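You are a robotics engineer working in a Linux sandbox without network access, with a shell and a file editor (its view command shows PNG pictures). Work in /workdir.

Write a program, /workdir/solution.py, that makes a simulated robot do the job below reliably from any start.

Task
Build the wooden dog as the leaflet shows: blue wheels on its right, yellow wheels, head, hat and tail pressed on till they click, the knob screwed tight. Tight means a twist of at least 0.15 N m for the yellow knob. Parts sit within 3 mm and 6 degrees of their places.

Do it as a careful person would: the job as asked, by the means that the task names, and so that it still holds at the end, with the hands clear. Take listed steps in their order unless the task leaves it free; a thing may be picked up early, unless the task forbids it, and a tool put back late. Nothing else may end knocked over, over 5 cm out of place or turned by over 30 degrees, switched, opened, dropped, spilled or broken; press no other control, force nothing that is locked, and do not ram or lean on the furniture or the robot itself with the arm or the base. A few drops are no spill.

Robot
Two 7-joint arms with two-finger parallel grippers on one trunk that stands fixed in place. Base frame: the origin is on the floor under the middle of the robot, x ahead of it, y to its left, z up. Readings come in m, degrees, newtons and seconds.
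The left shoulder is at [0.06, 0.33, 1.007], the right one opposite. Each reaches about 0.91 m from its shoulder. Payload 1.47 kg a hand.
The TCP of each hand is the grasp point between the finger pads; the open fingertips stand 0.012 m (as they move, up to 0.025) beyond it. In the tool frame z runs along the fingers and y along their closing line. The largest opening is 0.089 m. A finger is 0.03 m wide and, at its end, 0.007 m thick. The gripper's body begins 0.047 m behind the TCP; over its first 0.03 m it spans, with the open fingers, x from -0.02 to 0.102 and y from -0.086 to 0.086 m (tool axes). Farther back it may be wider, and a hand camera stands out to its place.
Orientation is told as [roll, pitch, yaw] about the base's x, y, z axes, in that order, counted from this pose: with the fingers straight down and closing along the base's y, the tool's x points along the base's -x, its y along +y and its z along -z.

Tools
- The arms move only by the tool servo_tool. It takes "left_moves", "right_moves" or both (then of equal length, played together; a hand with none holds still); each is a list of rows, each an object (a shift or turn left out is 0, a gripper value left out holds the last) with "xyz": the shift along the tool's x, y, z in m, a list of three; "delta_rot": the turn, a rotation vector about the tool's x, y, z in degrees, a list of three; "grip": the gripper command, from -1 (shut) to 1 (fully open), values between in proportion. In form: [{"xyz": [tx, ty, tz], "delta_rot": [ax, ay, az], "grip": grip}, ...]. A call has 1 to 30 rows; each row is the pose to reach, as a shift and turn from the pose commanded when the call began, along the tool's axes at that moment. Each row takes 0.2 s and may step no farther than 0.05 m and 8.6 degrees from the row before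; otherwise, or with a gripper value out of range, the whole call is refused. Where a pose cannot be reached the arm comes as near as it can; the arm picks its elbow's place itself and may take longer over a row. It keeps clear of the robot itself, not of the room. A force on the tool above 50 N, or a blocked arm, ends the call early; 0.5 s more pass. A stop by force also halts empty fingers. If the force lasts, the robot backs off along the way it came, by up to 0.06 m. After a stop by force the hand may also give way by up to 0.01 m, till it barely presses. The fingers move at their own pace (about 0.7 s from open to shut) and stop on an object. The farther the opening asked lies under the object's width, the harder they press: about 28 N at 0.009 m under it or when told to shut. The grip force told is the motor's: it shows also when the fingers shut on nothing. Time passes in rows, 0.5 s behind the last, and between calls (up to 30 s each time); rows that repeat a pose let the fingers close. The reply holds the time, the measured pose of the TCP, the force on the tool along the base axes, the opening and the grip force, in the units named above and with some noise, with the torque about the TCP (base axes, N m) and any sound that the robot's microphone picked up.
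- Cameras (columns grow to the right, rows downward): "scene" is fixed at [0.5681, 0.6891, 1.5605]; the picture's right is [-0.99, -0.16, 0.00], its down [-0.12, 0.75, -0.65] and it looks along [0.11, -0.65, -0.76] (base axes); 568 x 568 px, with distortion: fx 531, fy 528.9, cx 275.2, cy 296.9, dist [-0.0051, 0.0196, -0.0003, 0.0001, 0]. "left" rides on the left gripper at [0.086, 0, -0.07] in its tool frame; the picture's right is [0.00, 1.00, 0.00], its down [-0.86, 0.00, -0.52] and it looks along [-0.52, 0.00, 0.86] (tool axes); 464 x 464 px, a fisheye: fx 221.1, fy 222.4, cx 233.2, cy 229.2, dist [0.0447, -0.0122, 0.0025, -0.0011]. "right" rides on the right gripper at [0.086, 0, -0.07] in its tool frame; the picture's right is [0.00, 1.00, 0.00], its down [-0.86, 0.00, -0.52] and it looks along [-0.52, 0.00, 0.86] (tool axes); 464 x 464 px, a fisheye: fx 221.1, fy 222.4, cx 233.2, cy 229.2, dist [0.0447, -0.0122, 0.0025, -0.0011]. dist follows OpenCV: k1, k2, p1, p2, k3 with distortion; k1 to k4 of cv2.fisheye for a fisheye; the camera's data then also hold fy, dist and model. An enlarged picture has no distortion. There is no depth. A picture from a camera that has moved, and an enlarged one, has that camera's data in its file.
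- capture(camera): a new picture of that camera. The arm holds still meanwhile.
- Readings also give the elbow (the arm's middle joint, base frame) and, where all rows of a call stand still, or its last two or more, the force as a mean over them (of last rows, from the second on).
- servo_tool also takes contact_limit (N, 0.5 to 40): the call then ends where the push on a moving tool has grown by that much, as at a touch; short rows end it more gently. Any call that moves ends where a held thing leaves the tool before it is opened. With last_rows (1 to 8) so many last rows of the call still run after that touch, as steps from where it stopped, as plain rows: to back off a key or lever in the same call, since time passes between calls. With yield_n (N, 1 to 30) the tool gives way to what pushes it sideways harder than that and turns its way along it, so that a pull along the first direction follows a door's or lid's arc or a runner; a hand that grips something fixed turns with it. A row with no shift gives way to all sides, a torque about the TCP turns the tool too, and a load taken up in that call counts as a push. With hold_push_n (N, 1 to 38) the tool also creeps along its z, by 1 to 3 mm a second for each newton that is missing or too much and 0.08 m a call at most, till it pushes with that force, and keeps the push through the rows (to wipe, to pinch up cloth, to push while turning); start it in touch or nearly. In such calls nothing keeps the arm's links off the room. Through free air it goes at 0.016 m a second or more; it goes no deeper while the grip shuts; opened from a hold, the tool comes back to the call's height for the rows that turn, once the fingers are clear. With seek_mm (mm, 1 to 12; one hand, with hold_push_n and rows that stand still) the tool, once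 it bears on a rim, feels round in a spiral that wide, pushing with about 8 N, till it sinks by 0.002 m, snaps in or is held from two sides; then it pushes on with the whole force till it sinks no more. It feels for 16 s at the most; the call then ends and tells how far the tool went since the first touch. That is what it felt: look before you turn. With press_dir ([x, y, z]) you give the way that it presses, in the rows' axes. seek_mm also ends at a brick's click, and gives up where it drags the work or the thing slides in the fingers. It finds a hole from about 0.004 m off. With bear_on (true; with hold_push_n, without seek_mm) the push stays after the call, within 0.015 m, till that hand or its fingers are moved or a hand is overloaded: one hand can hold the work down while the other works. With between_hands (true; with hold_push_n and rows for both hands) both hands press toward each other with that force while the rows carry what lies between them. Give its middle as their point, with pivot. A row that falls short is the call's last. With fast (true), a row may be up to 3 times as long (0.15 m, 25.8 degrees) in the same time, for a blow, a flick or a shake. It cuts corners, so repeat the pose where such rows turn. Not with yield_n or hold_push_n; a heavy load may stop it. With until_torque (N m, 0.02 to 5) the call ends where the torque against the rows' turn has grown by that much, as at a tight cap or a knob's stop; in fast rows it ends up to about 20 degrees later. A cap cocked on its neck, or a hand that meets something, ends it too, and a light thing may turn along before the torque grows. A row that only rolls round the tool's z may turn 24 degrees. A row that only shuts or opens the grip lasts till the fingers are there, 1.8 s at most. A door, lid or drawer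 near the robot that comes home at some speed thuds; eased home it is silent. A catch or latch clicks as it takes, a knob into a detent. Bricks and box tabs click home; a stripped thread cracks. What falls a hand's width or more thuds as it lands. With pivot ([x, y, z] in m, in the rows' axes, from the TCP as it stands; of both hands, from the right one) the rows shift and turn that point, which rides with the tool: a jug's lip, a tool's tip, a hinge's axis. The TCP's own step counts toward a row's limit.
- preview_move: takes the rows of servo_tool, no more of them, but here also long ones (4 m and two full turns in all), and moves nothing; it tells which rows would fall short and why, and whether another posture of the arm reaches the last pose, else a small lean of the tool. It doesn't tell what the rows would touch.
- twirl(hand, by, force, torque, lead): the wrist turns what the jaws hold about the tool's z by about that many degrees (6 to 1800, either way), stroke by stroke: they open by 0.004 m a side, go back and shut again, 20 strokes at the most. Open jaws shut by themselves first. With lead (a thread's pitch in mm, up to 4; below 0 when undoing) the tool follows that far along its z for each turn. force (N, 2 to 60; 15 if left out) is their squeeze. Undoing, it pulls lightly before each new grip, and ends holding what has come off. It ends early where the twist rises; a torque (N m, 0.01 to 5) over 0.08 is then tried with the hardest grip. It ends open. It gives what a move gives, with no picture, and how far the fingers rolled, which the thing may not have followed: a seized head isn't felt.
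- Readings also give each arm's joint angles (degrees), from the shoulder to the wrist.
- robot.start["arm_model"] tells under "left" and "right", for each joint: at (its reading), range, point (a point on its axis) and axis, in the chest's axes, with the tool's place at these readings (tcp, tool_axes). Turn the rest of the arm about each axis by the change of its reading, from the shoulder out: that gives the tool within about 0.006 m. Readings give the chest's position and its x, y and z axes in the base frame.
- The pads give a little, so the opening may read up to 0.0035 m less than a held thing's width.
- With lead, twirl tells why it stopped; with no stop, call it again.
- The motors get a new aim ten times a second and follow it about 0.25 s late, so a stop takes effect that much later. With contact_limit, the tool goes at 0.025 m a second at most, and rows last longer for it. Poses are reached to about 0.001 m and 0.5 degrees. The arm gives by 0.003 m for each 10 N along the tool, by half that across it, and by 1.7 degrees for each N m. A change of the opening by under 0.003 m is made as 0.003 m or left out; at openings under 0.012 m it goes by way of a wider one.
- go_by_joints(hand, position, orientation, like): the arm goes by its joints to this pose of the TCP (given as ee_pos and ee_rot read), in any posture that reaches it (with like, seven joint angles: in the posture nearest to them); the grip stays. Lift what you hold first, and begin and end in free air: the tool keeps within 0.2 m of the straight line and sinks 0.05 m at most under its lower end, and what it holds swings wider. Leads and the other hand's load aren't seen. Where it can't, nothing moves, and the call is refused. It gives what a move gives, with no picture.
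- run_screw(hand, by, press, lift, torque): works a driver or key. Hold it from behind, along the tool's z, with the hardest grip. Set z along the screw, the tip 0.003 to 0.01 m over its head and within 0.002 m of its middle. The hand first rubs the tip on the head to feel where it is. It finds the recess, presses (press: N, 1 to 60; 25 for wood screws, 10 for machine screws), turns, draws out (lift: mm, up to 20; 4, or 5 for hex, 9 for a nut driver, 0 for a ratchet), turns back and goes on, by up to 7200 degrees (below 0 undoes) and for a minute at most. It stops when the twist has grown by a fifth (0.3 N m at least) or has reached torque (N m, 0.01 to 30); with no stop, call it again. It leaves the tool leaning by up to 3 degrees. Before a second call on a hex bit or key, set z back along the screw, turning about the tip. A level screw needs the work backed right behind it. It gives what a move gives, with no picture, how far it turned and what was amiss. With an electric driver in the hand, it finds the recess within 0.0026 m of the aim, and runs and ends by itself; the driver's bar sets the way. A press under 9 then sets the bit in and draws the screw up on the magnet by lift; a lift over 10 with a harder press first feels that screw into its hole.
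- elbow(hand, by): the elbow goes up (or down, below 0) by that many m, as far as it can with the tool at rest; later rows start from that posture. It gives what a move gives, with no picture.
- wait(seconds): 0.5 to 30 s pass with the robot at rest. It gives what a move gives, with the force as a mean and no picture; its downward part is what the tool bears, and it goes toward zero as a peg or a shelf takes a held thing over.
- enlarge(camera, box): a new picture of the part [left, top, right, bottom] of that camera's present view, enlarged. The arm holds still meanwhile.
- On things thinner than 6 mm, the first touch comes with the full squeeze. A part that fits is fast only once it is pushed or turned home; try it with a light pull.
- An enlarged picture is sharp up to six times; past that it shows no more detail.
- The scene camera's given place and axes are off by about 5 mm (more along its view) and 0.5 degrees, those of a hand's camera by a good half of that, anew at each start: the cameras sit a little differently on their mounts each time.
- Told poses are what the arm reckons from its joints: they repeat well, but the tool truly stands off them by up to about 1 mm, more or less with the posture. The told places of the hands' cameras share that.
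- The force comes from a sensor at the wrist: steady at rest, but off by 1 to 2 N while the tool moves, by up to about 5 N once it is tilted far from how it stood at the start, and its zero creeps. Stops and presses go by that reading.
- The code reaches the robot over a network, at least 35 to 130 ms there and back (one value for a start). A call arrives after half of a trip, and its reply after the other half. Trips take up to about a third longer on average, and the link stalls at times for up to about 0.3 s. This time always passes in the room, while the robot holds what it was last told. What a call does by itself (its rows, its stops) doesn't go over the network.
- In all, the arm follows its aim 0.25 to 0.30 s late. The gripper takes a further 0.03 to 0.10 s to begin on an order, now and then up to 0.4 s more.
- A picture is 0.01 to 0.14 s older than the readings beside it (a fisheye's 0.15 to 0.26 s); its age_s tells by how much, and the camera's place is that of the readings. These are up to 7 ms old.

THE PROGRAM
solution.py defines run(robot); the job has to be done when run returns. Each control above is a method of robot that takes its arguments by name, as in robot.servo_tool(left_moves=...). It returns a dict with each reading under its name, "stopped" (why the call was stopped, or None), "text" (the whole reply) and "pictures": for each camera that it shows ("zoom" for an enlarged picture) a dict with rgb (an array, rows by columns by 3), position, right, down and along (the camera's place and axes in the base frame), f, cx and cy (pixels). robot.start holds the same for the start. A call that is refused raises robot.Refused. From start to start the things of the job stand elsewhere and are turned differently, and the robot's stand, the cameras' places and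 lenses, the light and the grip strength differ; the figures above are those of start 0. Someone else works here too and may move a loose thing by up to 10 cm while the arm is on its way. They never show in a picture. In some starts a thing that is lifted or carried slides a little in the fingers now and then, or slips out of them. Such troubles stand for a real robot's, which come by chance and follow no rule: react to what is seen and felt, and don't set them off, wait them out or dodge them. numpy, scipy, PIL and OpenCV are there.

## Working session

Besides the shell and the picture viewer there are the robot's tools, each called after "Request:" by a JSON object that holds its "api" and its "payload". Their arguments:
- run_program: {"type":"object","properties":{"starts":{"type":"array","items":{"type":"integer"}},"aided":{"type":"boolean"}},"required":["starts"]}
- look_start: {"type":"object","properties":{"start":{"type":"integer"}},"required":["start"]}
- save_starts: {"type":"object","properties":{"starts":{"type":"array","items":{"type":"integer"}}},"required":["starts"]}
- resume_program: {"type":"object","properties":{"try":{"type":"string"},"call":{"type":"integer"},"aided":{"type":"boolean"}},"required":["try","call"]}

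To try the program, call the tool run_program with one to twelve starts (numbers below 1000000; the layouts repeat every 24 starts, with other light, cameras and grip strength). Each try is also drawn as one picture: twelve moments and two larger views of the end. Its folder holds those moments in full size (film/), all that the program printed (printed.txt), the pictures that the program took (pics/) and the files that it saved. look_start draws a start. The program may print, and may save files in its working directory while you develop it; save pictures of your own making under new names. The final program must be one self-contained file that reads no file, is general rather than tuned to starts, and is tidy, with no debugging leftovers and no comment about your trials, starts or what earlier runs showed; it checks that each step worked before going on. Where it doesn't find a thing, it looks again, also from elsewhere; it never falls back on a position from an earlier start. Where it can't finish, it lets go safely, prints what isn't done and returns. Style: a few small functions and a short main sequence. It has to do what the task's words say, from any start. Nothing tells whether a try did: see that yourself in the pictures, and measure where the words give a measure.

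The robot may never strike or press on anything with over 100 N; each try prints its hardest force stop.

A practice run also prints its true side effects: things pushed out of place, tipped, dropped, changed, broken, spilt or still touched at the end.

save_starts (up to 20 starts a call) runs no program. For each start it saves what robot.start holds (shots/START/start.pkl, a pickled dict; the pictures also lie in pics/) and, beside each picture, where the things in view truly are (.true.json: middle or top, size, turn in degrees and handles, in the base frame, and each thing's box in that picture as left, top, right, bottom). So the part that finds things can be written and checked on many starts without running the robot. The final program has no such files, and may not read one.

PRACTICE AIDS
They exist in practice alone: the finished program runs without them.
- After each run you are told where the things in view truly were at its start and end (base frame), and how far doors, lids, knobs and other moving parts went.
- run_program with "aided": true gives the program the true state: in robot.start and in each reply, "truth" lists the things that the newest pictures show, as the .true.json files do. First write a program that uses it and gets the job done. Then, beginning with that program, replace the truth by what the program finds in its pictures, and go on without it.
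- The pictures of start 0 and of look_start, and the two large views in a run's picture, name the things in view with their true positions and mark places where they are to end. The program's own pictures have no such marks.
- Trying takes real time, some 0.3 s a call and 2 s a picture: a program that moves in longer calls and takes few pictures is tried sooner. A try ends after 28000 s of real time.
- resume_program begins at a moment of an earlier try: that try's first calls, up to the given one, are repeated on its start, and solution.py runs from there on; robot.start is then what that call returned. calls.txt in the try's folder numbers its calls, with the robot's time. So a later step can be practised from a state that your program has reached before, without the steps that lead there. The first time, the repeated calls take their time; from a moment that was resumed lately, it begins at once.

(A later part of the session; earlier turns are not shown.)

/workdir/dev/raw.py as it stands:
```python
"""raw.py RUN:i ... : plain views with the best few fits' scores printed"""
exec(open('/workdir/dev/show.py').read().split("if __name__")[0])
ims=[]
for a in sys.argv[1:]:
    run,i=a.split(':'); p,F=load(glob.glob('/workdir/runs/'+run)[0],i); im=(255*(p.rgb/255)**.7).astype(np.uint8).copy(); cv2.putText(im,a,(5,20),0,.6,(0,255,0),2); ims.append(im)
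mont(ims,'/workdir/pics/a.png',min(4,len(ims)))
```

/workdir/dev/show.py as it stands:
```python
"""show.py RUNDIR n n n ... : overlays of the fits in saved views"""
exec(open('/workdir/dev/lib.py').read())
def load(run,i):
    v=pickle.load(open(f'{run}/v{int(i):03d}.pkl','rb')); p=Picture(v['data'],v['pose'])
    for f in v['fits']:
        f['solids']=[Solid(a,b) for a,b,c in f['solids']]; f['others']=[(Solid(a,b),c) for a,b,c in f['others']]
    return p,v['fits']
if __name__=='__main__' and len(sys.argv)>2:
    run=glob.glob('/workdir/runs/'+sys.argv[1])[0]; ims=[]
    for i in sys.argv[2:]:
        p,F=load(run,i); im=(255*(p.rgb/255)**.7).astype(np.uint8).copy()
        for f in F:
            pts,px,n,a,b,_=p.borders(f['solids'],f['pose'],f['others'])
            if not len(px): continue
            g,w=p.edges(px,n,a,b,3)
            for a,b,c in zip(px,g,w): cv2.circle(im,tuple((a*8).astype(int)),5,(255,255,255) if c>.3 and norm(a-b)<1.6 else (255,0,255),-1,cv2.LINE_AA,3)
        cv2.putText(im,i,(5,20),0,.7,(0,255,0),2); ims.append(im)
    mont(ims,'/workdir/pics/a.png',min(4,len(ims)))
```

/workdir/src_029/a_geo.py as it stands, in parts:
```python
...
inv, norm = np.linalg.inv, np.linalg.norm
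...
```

```bash
cd /workdir && cat dev/trace.py dev/x23.py dev/state.py dev/st.sh dev/ed.py; ls runs/029_start81 | head -40; cat runs/029_start81/log.txt | cut -c1-200 | tail -80
```

```text
# ---- dev tracing
import pickle, time, traceback, re, base64
LOG = open('log.txt', 'w'); VIEWS = []
np.set_printoptions(precision=2, suppress=True, linewidth=200)
def log(*a): print(*a, file=LOG, flush=True)
class Traced:
    def __init__(self, robot): self.r, self.start, self.Refused, self.n, self.truth = robot, robot.start, robot.Refused, 0, {}
    def __getattr__(self, name):
        def call(**k):
            try: out = getattr(self.r, name)(**k)
            except self.Refused as e:
                log('      REFUSED', name, e); raise
            self.n += 1
            if 'truth' in out: self.truth = out['truth']
            side = k.get('hand') or ('left' if 'left_moves' in k else 'right' if 'right_moves' in k else None)
            odd = [l for l in out['text'].split('\n') if not l.startswith(('clock', 'left_', 'right_', 'chest', 'left joints', 'right joints'))]
            opts = {a: b for a, b in k.items() if a not in ('left_moves', 'right_moves', 'hand', 'position', 'orientation', 'like', 'press_dir')}
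            if side and (opts or odd or out['stopped'] or VERBOSE):
                log('     #%d t%.0f' % (self.n, out['clock']), name[:5], side[0], opts or '', 1000 * np.array(out[side + '_ee_pos']), 'F', out[side + '_wrist_force'], 'T', out[side + '_wrist_torque'],
                    'w%.1f g%.0f' % (1000 * out[side + '_opening'], out[side + '_grasp_force']), re.sub(r'; the commanded.*|stopped in row | \(.*? hand\)','',(out['stopped'] or '').replace('the force on the tool changed by as much as was asked','TOUCH'))[:120], ' | '.join(l for l in odd if not l.startswith('stopped'))[:300])
            return out
        return call
VERBOSE = False
_init, _fit = Picture.__init__, Picture.fit
def init(self, data, pose):
    _init(self, data, pose); self.view = dict(data={k: data[k] for k in ('rgb', 'f', 'cx', 'cy')}, pose=pose, fits=[]); self.id = len(VIEWS); VIEWS.append(self.id); self.save()
def save(self): pickle.dump(self.view, open('v%03d.pkl' % self.id, 'wb'))
def fit(self, solids, pose, spread, others=(), axes=HERE, **k):
    out = _fit(self, solids, pose, spread, others, axes, **k)
    pack = lambda S: [(s.paint, s.points.astype(np.float32), p) for s, p in S]
    if len(self.view['fits']) < 12:
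        self.view['fits'].append(dict(solids=pack([(s, HERE) for s in solids]), start=pose, spread=spread, others=pack(others), axes=axes, pose=out[0], share=out[1])); self.save()
    if not QUIET: log('    v%d fit' % self.id, solids[0].paint, len(solids), 'share %.2f' % out[1], 'at', out[0][:3, 3], 'moved', np.r_[axes[:3, :3].T @ (out[0][:3, 3] - pose[:3, 3]), axes[:3, :3].T @ pose[:3, :3] @ apart(pose, out[0])[3:]])
    return out
Picture.__init__, Picture.fit, Picture.save = init, fit, save
QUIET, JOINED, _search, _join, _attempt, _print, RESUME = False, [], search, join, attempt, print, None
def search(pictures, bench, thing, *a):
    global QUIET
    QUIET = True; pose, score = _search(pictures, bench, thing, *a); QUIET = False
    log('    v%d search' % pictures[0].id, thing.kind, '%.2f' % score, pose[:3, 3], 'up', pose[2, :3]); return pose, score
def join(shop, part, seat): JOINED.append((part.kind, seat)); _join(shop, part, seat)
def attempt(shop, step):
    i = [s for _, s in STEPS].index(step); robot = shop.arms[0].robot
    log('STEP', i, STEPS[i][0], 'call', robot.n)
    if shop.bench:
        plain = lambda t: (t.kind, t.pose.tolist(), t in shop.bench.things)
        pickle.dump(dict(name=STEPS[i][0], step=i, n=robot.n, trays=np.array(shop.bench.trays).tolist(), dog=plain(shop.dog), joined=[(k, s.tolist()) for k, s in JOINED], loose=[plain(t) for t in shop.loose],
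            mounts=[a.mount.tolist() for a in shop.arms], surveys=shop.surveys), open('s%02d.pkl' % i, 'wb'))
    def logged(shop):
        try: step(shop)
        except Failed as f: log('MISHAP', f); raise
    return _attempt(shop, logged)
def restore(robot):
    now, robot.start, robot.n = robot.start, START, RESUME['n']; shop = Workshop(robot)
    for arm, m in zip(shop.arms, RESUME['mounts']): arm.reading, arm.mount = now, np.array(m)
    shop.bench, shop.surveys = Bench([np.array(t) for t in RESUME['trays']]), RESUME['surveys']
    shop.dog = Thing('body', np.array(RESUME['dog'][1])); shop.loose = [Thing(k, np.array(p)) for k, p, _ in RESUME['loose']]
    for k, s in RESUME['joined']: shop.dog.add(k, np.array(s)); JOINED.append((k, np.array(s)))
    shop.bench.things = [shop.dog] + [t for t, l in zip(shop.loose, RESUME['loose']) if l[2]]
    return shop
def resumed(shop):
    for name, step in STEPS[RESUME['step']:RESUME.get('end')]:
        if not attempt(shop, step): break
_fly, _plan, _drag = Workshop.fly, Workshop.plan, Workshop.drag
def fly(self, arm, pose, again=True):
    if not again: log('    UNWOUND', arm.side)
    _fly(self, arm, pose, again)
    if abs(arm['joint angles'][4]) > 100: log('    joints', arm.side, arm['joint angles'])
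def drag(self, thing): log('    DRAG', thing.kind); _drag(self, thing)
_sits0 = sits_on_peg
def sits_on_peg(shop, arm, part, seat, short):
    out = _sits0(shop, arm, part, seat, short); log('    SEATED', part.kind, out, apart(shop.dog.pose @ seat, part.pose)); return out
_pick = Workshop.pick
def pick(self, thing, arm, grip, width, course):
    log('    PICK', thing.kind, arm.side, 'lean %.0f -> %.0f' % tuple(np.degrees(np.arccos(min(1, -(c @ grip)[2, 2]))) for c in (course[0], course[-1])), 'w%.0f' % width, 'tcp', grip[:3, 3], 'to', course[-1][:3, 3], course[-1][2, :3]); return _pick(self, thing, arm, grip, width, course)
Workshop.fly, Workshop.drag, Workshop.pick = fly, drag, pick
_run = run
def run(robot):
    try: resumed(restore(Traced(robot))) if RESUME else _run(Traced(robot))
    except Exception: log(traceback.format_exc()); print(traceback.format_exc()[-600:])

# ---- fault injection
ODDS = dict(offset=0.25, drag=0.06, takeoff=0.12, slip=0.1, beside=0.35, shoulder=0.8)
RNG, DONE = None, set()
_sink, _fetch, _sits, _fly2, _run0 = Workshop.sink, Workshop.fetch, sits_on_peg, Workshop.fly, _run
def once(what, key):
    if (what, key) in DONE: return False
    DONE.add((what, key)); hit = RNG.random() < ODDS[what]
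    if hit: log('INJECT', what, key)
    return hit
def sink(self, arm, goal, *a):
    kind = arm.held.kind
    if kind == 'ears' and once('beside', kind): goal = shift(*self.dog.pose[:3, 0] * RNG.choice((-17, 17))) @ goal
    elif kind == 'body' and once('shoulder', kind): goal = shift(*carry(turn(Z, RNG.uniform(0, 360)), X * 1.0)) @ goal
    elif once('offset', (kind, id(arm.held) % 997)): goal = shift(*carry(turn(Z, RNG.uniform(0, 360)), X * 2.3)) @ goal
    return _sink(self, arm, goal, *a)
def fetch(self, thing, goals):
    if thing is not self.dog and once('drag', thing.kind):
        self.inspect(thing); before = thing.pose; self.drag(thing); guess = thing.pose; self.inspect(thing); log('DRAGGED', thing.kind, thing.pose[:3, 3] - before[:3, 3], 'meant', guess[:3, 3] - before[:3, 3], 'up', before[2, :3], thing.pose[2, :3])
    out = _fetch(self, thing, goals)
    if thing is self.dog and once('slip', (len(thing.solids), round(thing.pose[2, 2]))):
        arm, goal = out; arm.follow(self.route(arm, shift(z=25) @ goal @ arm.hold)[:RNG.integers(1, 5)]); log('SLIP at', thing.pose[:3, 3]); arm.held = None; arm.grip(arm.opening + 8); raise Failed('made to slip')
    return out
def sits_on_peg(shop, arm, part, seat, short):
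    if part in shop.loose and not any(a.clicked for a in shop.arms) and once('takeoff', part.kind): raise Failed('made to doubt')
    return _sits(shop, arm, part, seat, short)
Workshop.sink, Workshop.fetch = sink, fetch
def _run(robot):
    global RNG
    RNG = np.random.default_rng(int(abs(robot.start['left_ee_pos'][0]) * 1e5 + abs(robot.start['right_ee_pos'][1]) * 1e4)); _run0(robot)
exec(open('/workdir/dev/show.py').read().split("if __name__")[0])
def log(*a): pass
def state(run,step):
    st=pickle.load(open(f'/workdir/runs/{run}/s{int(step):02d}.pkl','rb')); n=int(run.split('start')[1].split('_')[0])
    class R: start=pickle.load(open(f'/workdir/shots/{n if __import__("os").path.exists(f"/workdir/shots/{n}") else n%24}/start.pkl','rb'))
    shop=Workshop(R()); shop.bench=Bench([np.array(t) for t in st['trays']])
    shop.dog=Thing('body',np.array(st['dog'][1])); shop.loose=[Thing(k,np.array(p)) for k,p,_ in st['loose']]
    for k,s in st['joined']: shop.dog.add(k,np.array(s))
    shop.bench.things=[shop.dog]+[t for t,l in zip(shop.loose,st['loose']) if l[2]]
    return shop
#!/bin/bash
# st.sh RUN STEP : the log of one step, shortened
awk -v s=$2 '/^STEP/{f=($2==s)} f' /workdir/runs/$1/log.txt | sed -E "s/servo //; s/'contact_limit'/cl/; s/'hold_push_n'/hp/; s/it sank and bears again, or is held from two sides/SANK/; s/the (left|right) tool went since the first touch//; s/ T \[[^]]*\]//; s/^ +/ /" | cut -c1-${3:-170}
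def sub(f,a,b,n=1):
    f=f if '/' in f else [g for g in __import__('glob').glob('/workdir/src/*.py') if g.split('/')[-1][0]==f][0]
    s=open(f).read(); assert a in s,(f,a); open(f,'w').write(s.replace(a,b) if n==0 else s.replace(a,b,n))
def between(f,a,b,new):
    f=f if '/' in f else [g for g in __import__('glob').glob('/workdir/src/*.py') if g.split('/')[-1][0]==f][0]
    s=open(f).read(); i=s.index(a); j=s.index(b,i+1) if b else len(s); open(f,'w').write(s[:i]+new+s[j:])
calls.txt
film
film.png
log.txt
pics
printed.txt
s01.pkl
s02.pkl
s03.pkl
s04.pkl
s05.pkl
s06.pkl
s07.pkl
s08.pkl
s09.pkl
s10.pkl
s11.pkl
s12.pkl
s13.pkl
solution.py
v000.pkl
v001.pkl
v002.pkl
v003.pkl
v004.pkl
v005.pkl
v006.pkl
v007.pkl
v008.pkl
v009.pkl
v010.pkl
v011.pkl
v012.pkl
v013.pkl
v014.pkl
v015.pkl
v016.pkl
v017.pkl
v018.pkl
v019.pkl
     #944 t1815 servo l {'contact_limit': 6} [746.8 273.7 769.7] F [0.4, -1.6, 0.4] T [0.25, 0.04, -0.01] w0.0 g22  
     #945 t1818 servo l {'contact_limit': 3} [747.3 274.7 755.4] F [0.5, -1.5, 0.9] T [0.25, 0.05, -0.02] w0.0 g21 13: TOUCH 
     #946 t1821 servo l {'hold_push_n': 4} [747.4 313.1 739.3] F [0.4, -2.0, 0.2] T [0.3, 0.04, -0.02] w0.0 g21  
    v93 search tail 0.79 [729.62 272.73 721.62] up [-0.99 -0.   -0.1 ]
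    DRAG tail
     #956 t1855 servo l {'contact_limit': 6} [744.9 278.6 769.8] F [0.3, -1.4, 0.4] T [0.24, 0.04, -0.01] w0.0 g22  
     #957 t1858 servo l {'contact_limit': 3} [745.9 279.2 755.5] F [0.3, -1.7, 0.9] T [0.29, 0.03, 0.0] w0.0 g21 12: TOUCH 
     #958 t1861 servo l {'hold_push_n': 4} [746.  315.4 738.3] F [-0.9, -3.9, 5.3] T [0.22, 0.11, -0.04] w0.0 g22  
    v94 search tail 0.79 [729.71 272.5  721.57] up [-0.99  0.   -0.1 ]
    DRAG tail
     #968 t1896 servo l {'contact_limit': 6} [745.3 278.8 769.4] F [0.3, -1.7, 0.6] T [0.28, 0.03, 0.0] w0.0 g22  
     #969 t1899 servo l {'contact_limit': 3} [745.4 278.7 755.3] F [0.4, -1.4, 0.9] T [0.24, 0.05, -0.02] w0.0 g21 13: TOUCH 
     #970 t1903 servo l {'hold_push_n': 4} [745.2 317.8 738.1] F [0.3, -1.7, 1.3] T [0.25, 0.08, -0.02] w0.0 g22  
    v95 search tail 0.79 [728.46 278.09 721.61] up [-0.99 -0.   -0.1 ]
    DRAG tail
     #980 t1934 servo l {'contact_limit': 6} [744.9 283.5 769.2] F [0.5, -1.5, 0.3] T [0.23, 0.06, -0.02] w0.0 g21  
     #981 t1938 servo l {'contact_limit': 3} [744.8 283.8 755.7] F [0.4, -1.5, 1.0] T [0.27, 0.05, -0.02] w0.0 g20 12: TOUCH 
     #982 t1941 servo l {'hold_push_n': 4} [745.3 321.4 738.2] F [0.5, -3.8, 3.4] T [0.26, 0.03, -0.03] w0.0 g21  
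    v96 search tail 0.79 [728.43 277.93 721.66] up [-0.99  0.   -0.1 ]
    DRAG tail
     #992 t1971 servo l {'contact_limit': 6} [744.3 284.1 769.2] F [0.4, -1.7, 0.4] T [0.28, 0.05, -0.01] w0.0 g21  
     #993 t1974 servo l {'contact_limit': 3} [744.9 283.4 755.8] F [0.1, -1.4, 0.6] T [0.24, 0.03, 0.0] w0.0 g21 12: TOUCH 
     #994 t1978 servo l {'hold_push_n': 4} [744.1 322.2 739. ] F [0.6, -2.1, 0.4] T [0.32, 0.07, -0.03] w0.0 g21  
    v97 search tail 0.78 [727.61 283.4  721.65] up [-0.99  0.   -0.1 ]
    DRAG tail
     #1004 t2008 servo l {'contact_limit': 6} [744.  287.9 769.1] F [0.8, -1.8, 0.4] T [0.28, 0.1, -0.04] w0.0 g18  
     #1005 t2011 servo l {'contact_limit': 3} [744.1 288.2 755.9] F [0.5, -1.5, 0.9] T [0.27, 0.08, -0.03] w0.0 g18 13: TOUCH 
     #1006 t2014 servo l {'hold_push_n': 4} [743.8 326.2 738.3] F [0.2, -2.9, 1.0] T [0.36, 0.04, -0.01] w0.0 g19  
MISHAP the tail cannot be brought to its place
    v98 search body 0.50 [672.08 186.64 721.96] up [-0. -0.  1.]
    v98 search tail 0.78 [728.36 284.93 721.79] up [-0.99 -0.   -0.1 ]
     #1028 t2067 servo l {'contact_limit': 6} [725.1 276.8 845.1] F [0.6, -1.6, 0.8] T [0.17, 0.12, 0.13] w12.0 g0  
    v102 search tail 0.87 [727.28 283.2  721.77] up [-0.99 -0.   -0.1 ]
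    DRAG tail
MISHAP the place is out of reach
    v103 search body 0.48 [671.73 186.59 721.93] up [-0.   -0.01  1.  ]
    v103 search tail 0.68 [728.98 286.37 721.76] up [-0.99 -0.   -0.1 ]
    v107 search tail 0.92 [728.22 282.65 721.76] up [-0.99 -0.   -0.11]
    DRAG tail
MISHAP the place is out of reach
    v108 search body 0.48 [671.64 186.91 721.82] up [ 0. -0.  1.]
    v108 search tail 0.50 [728.19 286.54 721.81] up [-0.99 -0.   -0.1 ]
    v112 search tail 0.89 [727.81 283.3  721.85] up [-0.99  0.   -0.1 ]
    DRAG tail
     #1080 t2222 servo l {'contact_limit': 6} [743.2 288.2 769. ] F [0.2, -1.1, -0.2] T [0.15, 0.02, 0.0] w0.0 g21  
     #1081 t2225 servo l {'contact_limit': 3} [743.4 289.  756. ] F [0.3, -0.9, -0.1] T [0.12, 0.04, 0.0] w0.0 g21 12: TOUCH 
     #1082 t2228 servo l {'hold_push_n': 4} [744.1 327.3 739.2] F [0.1, -1.1, 0.0] T [0.15, 0.02, 0.01] w0.0 g22  
    v113 search tail 0.87 [727.29 289.13 721.84] up [-0.99  0.   -0.1 ]
    DRAG tail
MISHAP the place is out of reach
    v114 search body 0.51 [671.9  186.54 721.99] up [-0. -0.  1.]
    v114 search tail 0.80 [727.85 291.72 721.82] up [-0.99  0.   -0.1 ]
    v118 search tail 0.89 [726.89 288.33 721.9 ] up [-0.99 -0.   -0.1 ]
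    DRAG tail
MISHAP the place is out of reach
    v119 search body 0.48 [671.87 186.31 721.9 ] up [-0.   -0.01  1.  ]
    v119 search tail 0.66 [728.36 291.72 721.78] up [-0.99 -0.   -0.1 ]
     #1133 t2366 servo l {'contact_limit': 6} [725.  282.7 835.9] F [0.4, -0.8, 0.2] T [0.07, 0.05, 0.09] w84.4 g0  
    v123 search tail 0.87 [726.26 288.8  721.81] up [-0.99 -0.   -0.1 ]
    DRAG tail
MISHAP the place is out of reach
    v124 search body 0.48 [672.15 186.32 721.88] up [ 0. -0.  1.]
    v124 search tail 0.54 [ 859.43 -598.7   716.79] up [-0.99  0.   -0.1 ]
    v128 search tail 0.37 [ 845.22 -598.29  716.81] up [-0.99  0.   -0.1 ]
MISHAP the place is out of reach
    v129 search body 0.50 [672.04 187.09 721.94] up [-0. -0.  1.]
    v129 search tail 0.78 [727.86 290.57 721.78] up [-0.99 -0.   -0.1 ]
    v133 search tail 0.85 [726.06 288.9  721.96] up [-0.99 -0.   -0.1 ]
    DRAG tail
MISHAP the place is out of reach
    v134 search body 0.48 [672.13 187.   721.92] up [-0.   -0.01  1.  ]
    v134 search tail 0.65 [728.13 291.55 721.94] up [-0.99 -0.   -0.1 ]
    v138 search tail 0.89 [726.91 288.72 721.91] up [-0.99  0.   -0.11]
    DRAG tail
MISHAP the place is out of reach
    v139 search body 0.48 [671.94 186.65 721.87] up [ 0. -0.  1.]
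    v139 search tail 0.52 [727.43 292.4  721.78] up [-0.99 -0.   -0.1 ]
    v143 search tail 0.92 [727.66 288.24 721.84] up [-0.99 -0.   -0.1 ]
    DRAG tail
MISHAP the place is out of reach
```

```bash
cd /workdir && dev/st.sh 029_start81 13 | head -40; grep -n "tail" runs/029_start81/log.txt | head -8 | cut -c1-160; python dev/raw.py 029_start81:93 029_start81:102
```

```text
STEP 13 putting the tail on call 934
 #937 t1786 l {cl: 6} [725.2 274.  845.5] F [0.8, -1.5, 0.6] w0.0 g22  
 v92 search tail 0.87 [730.7  267.25 721.88] up [-0.99 -0.   -0.1 ]
 DRAG tail
 #944 t1815 l {cl: 6} [746.8 273.7 769.7] F [0.4, -1.6, 0.4] w0.0 g22  
 #945 t1818 l {cl: 3} [747.3 274.7 755.4] F [0.5, -1.5, 0.9] w0.0 g21 13: TOUCH 
 #946 t1821 l {hp: 4} [747.4 313.1 739.3] F [0.4, -2.0, 0.2] w0.0 g21  
 v93 search tail 0.79 [729.62 272.73 721.62] up [-0.99 -0.   -0.1 ]
 DRAG tail
 #956 t1855 l {cl: 6} [744.9 278.6 769.8] F [0.3, -1.4, 0.4] w0.0 g22  
 #957 t1858 l {cl: 3} [745.9 279.2 755.5] F [0.3, -1.7, 0.9] w0.0 g21 12: TOUCH 
 #958 t1861 l {hp: 4} [746.  315.4 738.3] F [-0.9, -3.9, 5.3] w0.0 g22  
 v94 search tail 0.79 [729.71 272.5  721.57] up [-0.99  0.   -0.1 ]
 DRAG tail
 #968 t1896 l {cl: 6} [745.3 278.8 769.4] F [0.3, -1.7, 0.6] w0.0 g22  
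 #969 t1899 l {cl: 3} [745.4 278.7 755.3] F [0.4, -1.4, 0.9] w0.0 g21 13: TOUCH 
 #970 t1903 l {hp: 4} [745.2 317.8 738.1] F [0.3, -1.7, 1.3] w0.0 g22  
 v95 search tail 0.79 [728.46 278.09 721.61] up [-0.99 -0.   -0.1 ]
 DRAG tail
 #980 t1934 l {cl: 6} [744.9 283.5 769.2] F [0.5, -1.5, 0.3] w0.0 g21  
 #981 t1938 l {cl: 3} [744.8 283.8 755.7] F [0.4, -1.5, 1.0] w0.0 g20 12: TOUCH 
 #982 t1941 l {hp: 4} [745.3 321.4 738.2] F [0.5, -3.8, 3.4] w0.0 g21  
 v96 search tail 0.79 [728.43 277.93 721.66] up [-0.99  0.   -0.1 ]
 DRAG tail
 #992 t1971 l {cl: 6} [744.3 284.1 769.2] F [0.4, -1.7, 0.4] w0.0 g21  
 #993 t1974 l {cl: 3} [744.9 283.4 755.8] F [0.1, -1.4, 0.6] w0.0 g21 12: TOUCH 
 #994 t1978 l {hp: 4} [744.1 322.2 739. ] F [0.6, -2.1, 0.4] w0.0 g21  
 v97 search tail 0.78 [727.61 283.4  721.65] up [-0.99  0.   -0.1 ]
 DRAG tail
 #1004 t2008 l {cl: 6} [744.  287.9 769.1] F [0.8, -1.8, 0.4] w0.0 g18  
 #1005 t2011 l {cl: 3} [744.1 288.2 755.9] F [0.5, -1.5, 0.9] w0.0 g18 13: TOUCH 
 #1006 t2014 l {hp: 4} [743.8 326.2 738.3] F [0.2, -2.9, 1.0] w0.0 g19  
MISHAP the tail cannot be brought to its place
 v98 search body 0.50 [672.08 186.64 721.96] up [-0. -0.  1.]
 v98 search tail 0.78 [728.36 284.93 721.79] up [-0.99 -0.   -0.1 ]
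 #1028 t2067 l {cl: 6} [725.1 276.8 845.1] F [0.6, -1.6, 0.8] w12.0 g0  
 v102 search tail 0.87 [727.28 283.2  721.77] up [-0.99 -0.   -0.1 ]
 DRAG tail
MISHAP the place is out of reach
 v103 search body 0.48 [671.73 186.59 721.93] up [-0.   -0.01  1.  ]
16:    v2 search tail 0.82 [730.52 271.35 721.76] up [-0.99  0.   -0.1 ]
267:    v69 search tail 0.80 [732.08 269.17 721.82] up [-0.99  0.   -0.1 ]
324:STEP 13 putting the tail on call 934
326:    v92 search tail 0.87 [730.7  267.25 721.88] up [-0.99 -0.   -0.1 ]
327:    DRAG tail
331:    v93 search tail 0.79 [729.62 272.73 721.62] up [-0.99 -0.   -0.1 ]
332:    DRAG tail
336:    v94 search tail 0.79 [729.71 272.5  721.57] up [-0.99  0.   -0.1 ]
```

View /workdir/runs/029_start81/film.png

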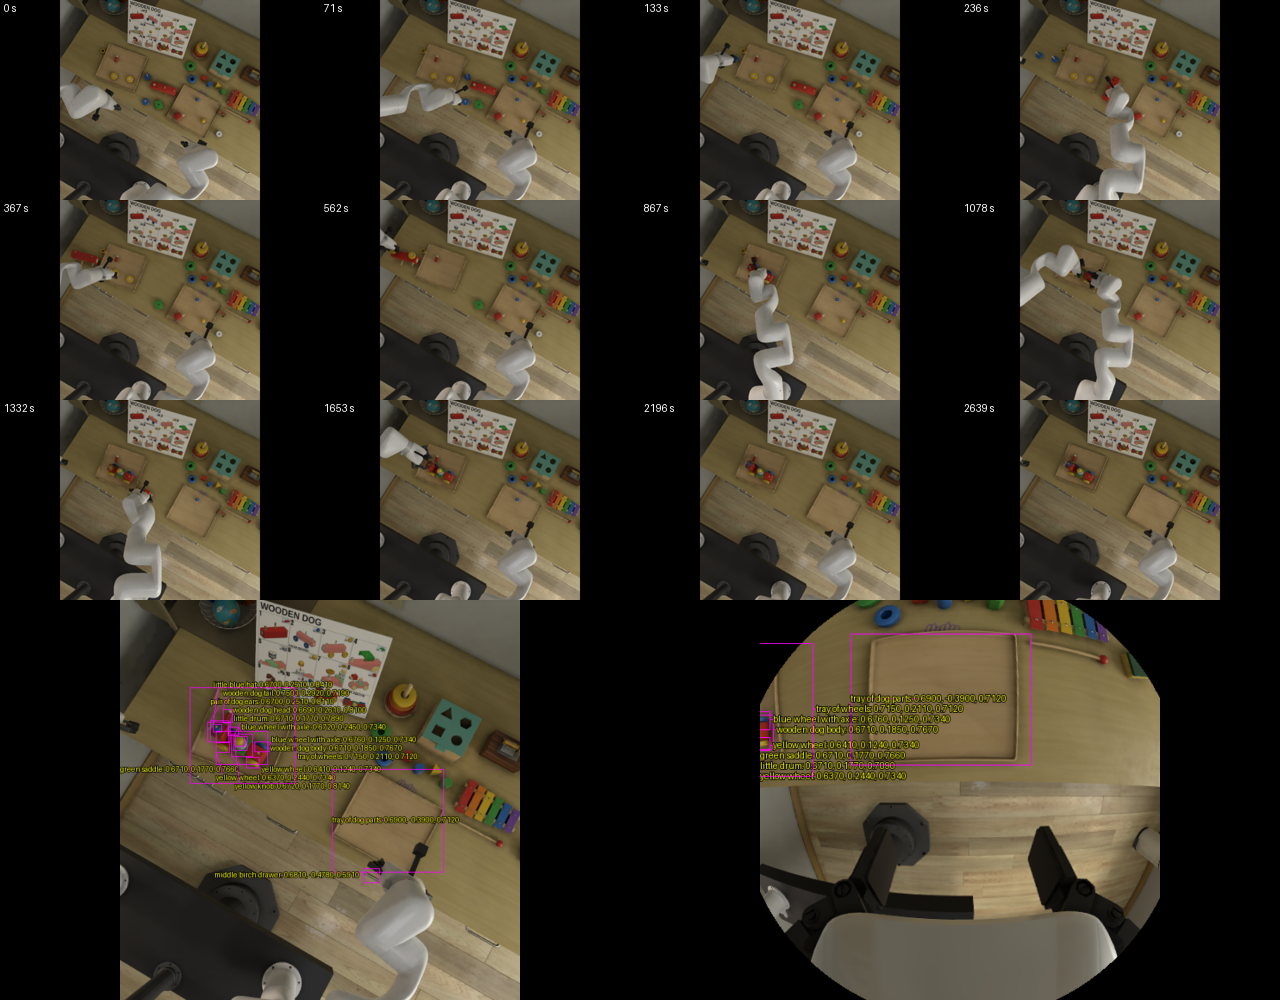

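```bash
cd /workdir && cat > dev/dogmoves.py <<'E'
import glob,pickle,sys,numpy as np
for d in sorted(sum((glob.glob('/workdir/runs/'+a) for a in sys.argv[1:]),[])):
    S=[pickle.load(open(f,'rb')) for f in sorted(glob.glob(d+'/s[01]?.pkl'))]
    P={s['step']:np.array(s['dog'][1]) for s in S}
    if 5 not in P: continue
    s5=[s for s in S if s['step']==5][0]
    gaps=[]
    for k,p,_ in s5['loose']:
        o=np.abs((np.linalg.inv(P[5])@np.array(p))[:2,3])-(80,0); gaps.append((round(np.linalg.norm(o.clip(0))),k))
    print(d.split('/')[-1],P[5][:3,3].round(),'moves',[(k,round(np.linalg.norm(P[k][:2,3]-P[k-1][:2,3]))) for k in P if k>5 and np.linalg.norm(P[k][:2,3]-P[k-1][:2,3])>6],sorted(gaps)[:2])
E
python dev/dogmoves.py '026_*' '027_*' '028_*' '029_*'; grep -c . runs/029_start82/log.txt; grep -n "MISHAP\|STEP\|INJECT" runs/029_start82/log.txt | cut -c1-150
```

```text
027_start49 [628. -88. 717.] moves [] [(107, 'ears'), (189, 'head')]
027_start50 [621. 104. 717.] moves [] [(121, 'head'), (123, 'ears')]
027_start51 [621. -48. 717.] moves [] [(108, 'ears'), (137, 'collar')]
027_start52 [653.  96. 717.] moves [] [(156, 'head'), (159, 'ears')]
027_start54 [565.  80. 717.] moves [] [(75, 'head'), (130, 'ears')]
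027_start55 [692. 337. 722.] moves [] [(71, 'tail'), (92, 'collar')]
027_start56 [579.   8. 717.] moves [] [(127, 'head'), (145, 'ears')]
027_start57 [659. 199. 722.] moves [] [(71, 'tail'), (150, 'collar')]
027_start58 [588.  48. 717.] moves [(10, 6)] [(102, 'head'), (122, 'ears')]
027_start59 [652.  48. 717.] moves [(6, 9)] [(112, 'saddle'), (138, 'head')]
028_start60 [668. -48. 717.] moves [] [(102, 'saddle'), (146, 'head')]
028_start61 [580. 103. 717.] moves [] [(95, 'drum'), (134, 'saddle')]
028_start62 [628. 208. 722.] moves [] [(79, 'collar'), (129, 'tail')]
028_start63 [596. 328. 722.] moves [] [(101, 'tail'), (105, 'collar')]
028_start64 [675. -95. 717.] moves [] [(111, 'ears'), (126, 'head')]
028_start65 [596.  16. 717.] moves [(12, 21)] [(66, 'ears'), (78, 'drum')]
028_start66 [628. -88. 718.] moves [] [(115, 'ears'), (173, 'head')]
028_start67 [660. 295. 722.] moves [] [(76, 'tail'), (96, 'collar')]
028_start68 [604. 328. 722.] moves [] [(122, 'tail'), (187, 'ears')]
028_start69 [620.  47. 717.] moves [] [(117, 'ears'), (135, 'head')]
028_start70 [636. -96. 717.] moves [] [(95, 'drum'), (177, 'head')]
028_start71 [644. 105. 717.] moves [] [(94, 'drum'), (139, 'head')]
029_start72 [620.   0. 717.] moves [] [(101, 'saddle'), (150, 'ears')]
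029_start73 [637. -88. 717.] moves [(10, 7)] [(113, 'ears'), (193, 'head')]
029_start74 [620.  96. 717.] moves [] [(119, 'ears'), (120, 'head')]
029_start75 [620. -48. 717.] moves [] [(107, 'ears'), (135, 'collar')]
029_start76 [637.  96. 717.] moves [] [(142, 'head'), (168, 'ears')]
029_start77 [612.  80. 717.] moves [] [(79, 'ears'), (167, 'head')]
029_start78 [564.  80. 717.] moves [] [(75, 'head'), (128, 'ears')]
029_start79 [692. 336. 722.] moves [] [(72, 'tail'), (94, 'collar')]
029_start80 [580.   7. 717.] moves [] [(126, 'head'), (143, 'ears')]
029_start81 [668. 185. 722.] moves [] [(62, 'tail'), (157, 'collar')]
029_start82 [589.  48. 717.] moves [(8, 8)] [(103, 'head'), (124, 'ears')]
029_start83 [652.  48. 717.] moves [] [(114, 'saddle'), (138, 'head')]
372
1:STEP 0 finding the parts call 0
17:STEP 1 mounting the blue wheels call 20
49:MISHAP the body did not roll over
101:INJECT shoulder body
105:STEP 2 putting the yellow wheel on call 268
112:INJECT offset ('yellow wheel', 319)
130:STEP 3 putting the yellow wheel on call 339
147:STEP 4 standing the dog up call 379
165:STEP 5 putting the saddle on call 428
169:MISHAP the grip on the saddle missed
191:STEP 6 putting the drum on call 489
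197:INJECT offset ('drum', 348)
208:STEP 7 putting the knob on call 535
214:INJECT offset ('knob', 771)
217:INJECT takeoff knob
224:MISHAP made to doubt
242:STEP 8 screwing the knob tight call 636
267:STEP 9 putting the collar on call 703
278:STEP 10 putting the head on call 735
289:MISHAP the right arm was stopped: stopped in row 15 (right hand): the held thing left the tool; the commanded pose is now the measured one
299:MISHAP the grip on the head missed
309:MISHAP the right hand met something on its way down
318:MISHAP the grip on the head missed
327:MISHAP the right hand met something on its way down
336:MISHAP the grip on the head missed
345:MISHAP the grip on the head missed
354:MISHAP the grip on the head missed
363:MISHAP the grip on the head missed
372:MISHAP the grip on the head missed
```

```bash
cd /workdir && dev/st.sh 029_start82 10 190 | head -70; dev/st.sh 029_start82 5 190 | head -20; dev/st.sh 029_start82 1 190 | head -45
```

```text
STEP 10 putting the head on call 735
 v84 search head 0.87 [ 604.47 -133.3   733.06] up [ 0. -1. -0.]
 PICK head right lean 30 -> 60 w71 tcp [ 11.5  -12.29  24.1 ] to [ 596. -184.  710.] [0. 0. 1.]
 #746 t1492 r {cl: 6} [ 605.8 -159.9  745.9] F [-0.2, -0.1, 0.0] w82.8 g0  
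 v85 fit red 6 share 0.68 at [ 597.5  -184.6   733.71] moved [ 1.11  1.44 -0.88  0.09  0.41  0.12]
 #754 t1506 r {cl: 4} [ 606.  -195.7  739.9] F [-0.1, -0.3, -0.9] w68.0 g28  
 #759 t1512 r {cl: 3} [ 606.1 -194.5  736.1] F [-0.3, -0.2, 0.3] w68.0 g28 8: TOUCH 
 v86 search head 0.81 [ 596.23 -183.18  710.6 ] up [0. 0. 1.]
 PICK head right lean 15 -> 15 w46 tcp [-3.15  0.   35.77] to [600.42 112.51 776.75] [-0.01  0.01  1.  ]
 #770 t1537 r {cl: 6} [ 593.4 -183.2  746.1] F [-0.1, -0.2, -0.5] w58.4 g0  
 #772 t1542 r  [596.5 -12.1 872.1] F [-0.5, -0.3, -0.9] w0.0 g16 15: the held thing left the tool 
MISHAP the right arm was stopped: stopped in row 15 (right hand): the held thing left the tool; the commanded pose is now the measured one
 v87 search body 0.45 [598.29  44.71 717.27] up [-0.01  0.01  1.  ]
 v87 search head 0.51 [670.64 -76.91 705.05] up [-0.  0.  1.]
 v87 search ears 0.58 [709.87 -77.74 705.  ] up [ 0. -0.  1.]
 v87 search hat 0.72 [ 707.33 -268.36  709.96] up [0. 0. 1.]
 v87 search tail 0.81 [667.45 457.71 721.79] up [-0.99  0.   -0.1 ]
 v91 search head 0.43 [665.56 -80.83 708.69] up [-0.18  0.04  0.98]
 v92 search head 0.50 [644.19 -79.01 729.43] up [-0.  1. -0.]
 PICK head right lean 5 -> 5 w71 tcp [11.5  14.14 15.76] to [ 622.5  -218.19  733.  ] [0. 1. 0.]
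 #804 t1624 r {cl: 6} [659.6 -67.6 743.7] F [-0.4, -0.7, -0.3] w83.2 g0  
MISHAP the grip on the head missed
 v93 search body 0.49 [598.93  45.89 717.26] up [-0.01  0.01  1.  ]
 v93 search head 0.44 [669.03 -75.3  705.14] up [0. 0. 1.]
 v93 search ears 0.77 [708.87 -77.41 705.01] up [ 0. -0.  1.]
 v93 search hat 0.69 [ 707.22 -265.67  709.95] up [0. 0. 1.]
 v93 search tail 0.77 [667.64 459.43 721.77] up [-0.99  0.   -0.1 ]
 v97 search head 0.37 [670.73 -72.32 705.41] up [0. 0. 1.]
 v98 search head 0.52 [665.68 -83.63 728.65] up [-0.  1. -0.]
 DRAG head
 #840 t1739 r {cl: 6} [647.1 -67.2 792.5] F [-0.9, 0.1, 0.0] w0.0 g22 2: TOUCH 
MISHAP the right hand met something on its way down
 v99 search body 0.45 [598.75  45.39 717.46] up [-0.01  0.01  1.  ]
 v99 search head 0.50 [671.87 -84.28 705.11] up [-0.  0.  1.]
 v99 search ears 0.61 [711.26 -76.59 704.97] up [-0. -0.  1.]
 v99 search hat 0.70 [ 707.19 -266.58  709.97] up [0. 0. 1.]
 v99 search tail 0.79 [666.84 459.22 721.78] up [-0.99 -0.   -0.1 ]
 v103 search head 0.47 [669.82 -82.27 712.09] up [-0.28  0.07  0.96]
 PICK head left lean 17 -> 1 w71 tcp [11.5   7.   31.19] to [600.02 111.73 777.07] [-0.01  0.01  1.  ]
 #870 t1831 l {cl: 6} [664.5 -64.3 742.1] F [0.7, -2.1, 2.3] w83.6 g2  
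MISHAP the grip on the head missed
 v104 search body 0.46 [600.39  46.69 717.11] up [-0.  0.  1.]
 v104 search head 0.55 [672.04 -82.34 712.03] up [-0.28  0.07  0.96]
 v104 search ears 0.51 [711.66 -76.01 704.97] up [-0. -0.  1.]
 v104 search hat 0.73 [ 707.29 -265.54  709.96] up [0. 0. 1.]
 v104 search tail 0.81 [668.08 457.18 721.78] up [-0.99  0.   -0.1 ]
 v108 search head 0.54 [668.95 -81.5  711.97] up [-0.29  0.07  0.96]
 DRAG head
 #899 t1908 r {cl: 6} [670.1 -77.1 800.2] F [-0.3, 0.0, -0.2] w0.0 g20 4: TOUCH 
MISHAP the right hand met something on its way down
 v109 search body 0.48 [599.17  45.73 717.15] up [-0.  0.  1.]
 v109 search head 0.61 [667.65 -83.78 712.05] up [-0.29  0.07  0.96]
 v109 search ears 0.77 [710.98 -77.56 705.01] up [ 0. -0.  1.]
 v109 search hat 0.68 [ 707.26 -265.63  709.94] up [0. 0. 1.]
 v109 search tail 0.78 [667.93 459.32 721.79] up [-0.99 -0.   -0.1 ]
 v113 search head 0.51 [666.95 -85.98 721.77] up [-0.38  0.03  0.93]
 PICK head left lean 22 -> 0 w71 tcp [11.5   0.   31.19] to [600.13 111.74 777.13] [-0.  0.  1.]
 #929 t2005 l {cl: 6} [668.4 -63.2 746.2] F [0.9, 0.0, -1.2] w83.2 g0  
MISHAP the grip on the head missed
 v114 search body 0.45 [599.15  45.55 717.4 ] up [-0.    0.01  1.  ]
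 v114 search head 0.61 [668.88 -86.63 721.69] up [-0.38  0.03  0.93]
 v114 search ears 0.67 [711.69 -77.03 705.02] up [ 0. -0.  1.]
 v114 search hat 0.70 [ 707.33 -265.41  709.97] up [0. 0. 1.]
 v114 search tail 0.80 [667.16 458.93 721.76] up [-0.99 -0.   -0.1 ]
 v118 search head 0.59 [667.35 -86.14 721.73] up [-0.38  0.03  0.93]
 PICK head left lean 22 -> 0 w71 tcp [11.5   0.   27.69] to [600.14 111.6  777.34] [-0.    0.01  1.  ]
 #960 t2099 l {cl: 6} [667.5 -64.8 742.6] F [1.1, -0.6, -1.0] w83.2 g0  
MISHAP the grip on the head missed
 v119 search body 0.46 [600.74  46.63 717.09] up [-0.  0.  1.]
 v119 search head 0.57 [668.47 -85.12 721.73] up [-0.38  0.03  0.93]
STEP 5 putting the saddle on call 428
 v46 search saddle 0.96 [ 611.94 -486.    705.5 ] up [0. 0. 1.]
 PICK saddle right lean 0 -> 0 w58 tcp [ 0.    0.   24.23] to [588.48  40.02 751.41] [-0.01  0.    1.  ]
 #438 t784 r {cl: 6} [ 612.  -485.8  729.6] F [-0.1, -0.1, -0.1] w70.0 g0  
MISHAP the grip on the saddle missed
 v47 search body 0.75 [587.76  47.41 717.33] up [ 0.01 -0.    1.  ]
 v47 search head 0.75 [ 604.88 -133.42  732.93] up [-0. -1. -0.]
 v47 search saddle 0.82 [ 570.27 -569.94  704.95] up [-0.  0.  1.]
 v47 search drum 0.68 [ 623.56 -345.71  709.98] up [-0.  0.  1.]
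 v47 search ears 0.81 [703.43 -76.78 704.97] up [-0.  0.  1.]
 v47 search collar 0.76 [473.36 287.94 704.92] up [ 0. -0.  1.]
 v47 search knob 0.76 [ 698.28 -432.02  705.01] up [0. 0. 1.]
 v47 search hat 0.68 [ 707.46 -267.85  709.98] up [0. 0. 1.]
 v47 search tail 0.77 [667.7  459.29 721.78] up [-0.99  0.   -0.1 ]
 v51 search saddle 0.96 [ 570.36 -567.17  705.21] up [ 0.   -0.01  1.  ]
 PICK saddle right lean 0 -> 0 w58 tcp [ 0.    0.   24.23] to [587.6   39.19 751.28] [-0.01  0.    1.  ]
 #466 t855 r {cl: 6} [ 570.6 -566.6  729.6] F [-0.2, -0.2, -0.3] w69.6 g0  
 #471 t867 r {cl: 6} [588.1  38.7 830. ] F [-0.3, 0.1, -0.4] w58.0 g28  
 v52 fit red 19 share 0.89 at [589.67  48.32 718.61] moved [ 1.94  1.08  1.61 -0.19 -0.24  0.83]
 v53 fit green 4 share 0.85 at [588.15  37.98 807.5 ] moved [ 1.03  0.18  1.74  0.87 -0.31  0.26]
STEP 1 mounting the blue wheels call 20
 v6 search blue wheel 0.95 [738.33 229.35 710.18] up [-0.  0.  1.]
 PICK blue wheel left lean 15 -> 15 w8 tcp [-3.44  0.92 57.3 ] to [587. 660. 705.] [ 0. -0.  1.]
 #29 t73 l {cl: 6} [735.2 230.7 767.3] F [0.0, 0.1, 0.4] w19.6 g0  
 #34 t83 l {cl: 6} [584.5 657.6 787.2] F [0.2, 0.1, 0.3] w8.0 g28  
 v7 fit blue 3 share 0.95 at [586.9  659.66 730.04] moved [ 0.35  0.19  0.45  0.06 -0.77 -0.05]
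 #38 t87 l {cl: 4} [583.6 657.9 767. ] F [0.3, -0.1, 0.7] w8.0 g28  
 #43 t93 l {cl: 3} [583.2 657.7 762.4] F [0.2, 0.4, 0.5] w8.0 g28 7: TOUCH 
 v8 search blue wheel 0.93 [716.92 333.26 710.22] up [-0.  0.  1.]
 PICK blue wheel left lean 15 -> 15 w8 tcp [-3.56  0.   57.3 ] to [587. 540. 705.] [ 0. -0.  1.]
 #54 t112 l {cl: 6} [713.  333.  766.8] F [-0.2, -0.1, 0.0] w19.6 g0  
 #58 t118 l {cl: 6} [583.7 539.7 787.6] F [-0.3, 0.6, 0.2] w8.0 g28  
 v9 fit blue 3 share 0.96 at [588.69 540.57 727.16] moved [-0.98  0.29 -3.27  0.36 -0.59 -0.03]
 #62 t123 l {cl: 4} [582.1 538.5 770.1] F [0.3, -0.2, -0.2] w8.0 g28  
 #67 t128 l {cl: 3} [582.1 538.7 767.2] F [-0.1, 0.1, 0.3] w8.0 g28 5: TOUCH 
 v10 search body 0.87 [634.05  68.2  705.16] up [0. 0. 1.]
 PICK body left lean 0 -> 0 w8 tcp [-8.    0.   88.77] to [635.18  49.79 705.  ] [0. 0. 1.]
 #79 t168 l {cl: 6} [636.4  60.8 794.4] F [0.0, 0.4, 0.1] w19.6 g0  
 v11 fit red 9 share 0.97 at [634.91  49.59 730.27] moved [ 0.2   0.35 -0.46  0.1  -0.11  0.55]
 #87 t182 l {cl: 4} [637.5  57.4 798.4] F [-0.4, 0.5, -2.5] w8.0 g28  
 #92 t188 l {cl: 3} [637.8  57.5 794.2] F [0.1, 0.6, -2.2] w8.0 g28 9: TOUCH 
 v12 search body 0.87 [635.43  49.83 704.67] up [-0.   -0.01  1.  ]
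 PICK body left lean 0 -> 55 w8 tcp [-8.    0.   90.77] to [602.09  58.7  683.66] [-0.    0.82  0.58]
 #103 t207 l {cl: 6} [638.   58.2 796.1] F [-0.3, -0.1, 0.3] w20.4 g0  
 #105 t210 l {cl: 15} [615.8  63.4 798.9] F [2.0, -0.1, 2.1] w8.0 g28  
 #106 t212 l {cl: 15} [591.3  69.4 792.6] F [0.6, 0.2, -0.1] w0.0 g21 4: the held thing left the tool 
 #107 t214 l {cl: 15} [571.4  75.1 786.6] F [0.8, 0.1, 0.0] w0.0 g21  
 #108 t215 l {cl: 15} [552.8  79.7 771.6] F [1.2, 0.2, -0.3] w0.0 g20  
 #109 t217 l {cl: 15} [540.5  83.2 755.7] F [1.2, 0.3, -0.1] w0.0 g20  
 #110 t218 l {cl: 15} [532.9  84.8 738.4] F [0.7, 0.1, 0.0] w0.0 g20  
 #115 t227 l {cl: 6} [571.7  73.1 799.4] F [0.3, 0.4, 0.2] w12.0 g0  
 v13 search body 0.90 [638.88  48.65 704.62] up [-0.  0.  1.]
MISHAP the body did not roll over
 v14 search body 0.83 [637.33  47.1  704.43] up [-0.  0.  1.]
 v14 search head 0.77 [ 605.58 -133.47  732.91] up [-0. -1.  0.]
 v14 search saddle 0.88 [ 612.82 -486.23  704.96] up [-0. -0.  1.]
 v14 search blue wheel 0.85 [586.95 538.89 705.  ] up [-0. -0.  1.]
 v14 search blue wheel 0.84 [587.82 658.57 705.08] up [ 0.   -0.01  1.  ]
 v14 search yellow wheel 0.85 [570.91 357.79 709.92] up [-0. -0.  1.]
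 v14 search yellow wheel 0.82 [555.7  267.63 709.86] up [-0. -0.  1.]
 v14 search drum 0.69 [ 623.84 -345.67  709.98] up [-0.  0.  1.]
 v14 search ears 0.67 [703.94 -76.86 704.97] up [-0.  0.  1.]
 v14 search collar 0.75 [475.4  287.84 704.95] up [ 0. -0.  1.]
 v14 search knob 0.77 [ 698.28 -431.43  705.  ] up [0. 0. 1.]
 v14 search hat 0.72 [ 707.16 -267.99  709.96] up [0. 0. 1.]
```

```bash
cd /workdir && cat dev/raw.py; python dev/raw.py 029_start82:91 029_start82:92 029_start82:97 029_start82:98 029_start82:103 029_start82:108 029_start82:113 029_start82:118
```

```text
"""raw.py RUN:i ... : plain views with the best few fits' scores printed"""
exec(open('/workdir/dev/show.py').read().split("if __name__")[0])
ims=[]
for a in sys.argv[1:]:
    run,i=a.split(':'); p,F=load(glob.glob('/workdir/runs/'+run)[0],i); im=(255*(p.rgb/255)**.7).astype(np.uint8).copy(); cv2.putText(im,a,(5,20),0,.6,(0,255,0),2); ims.append(im)
mont(ims,'/workdir/pics/a.png',min(4,len(ims)))
```

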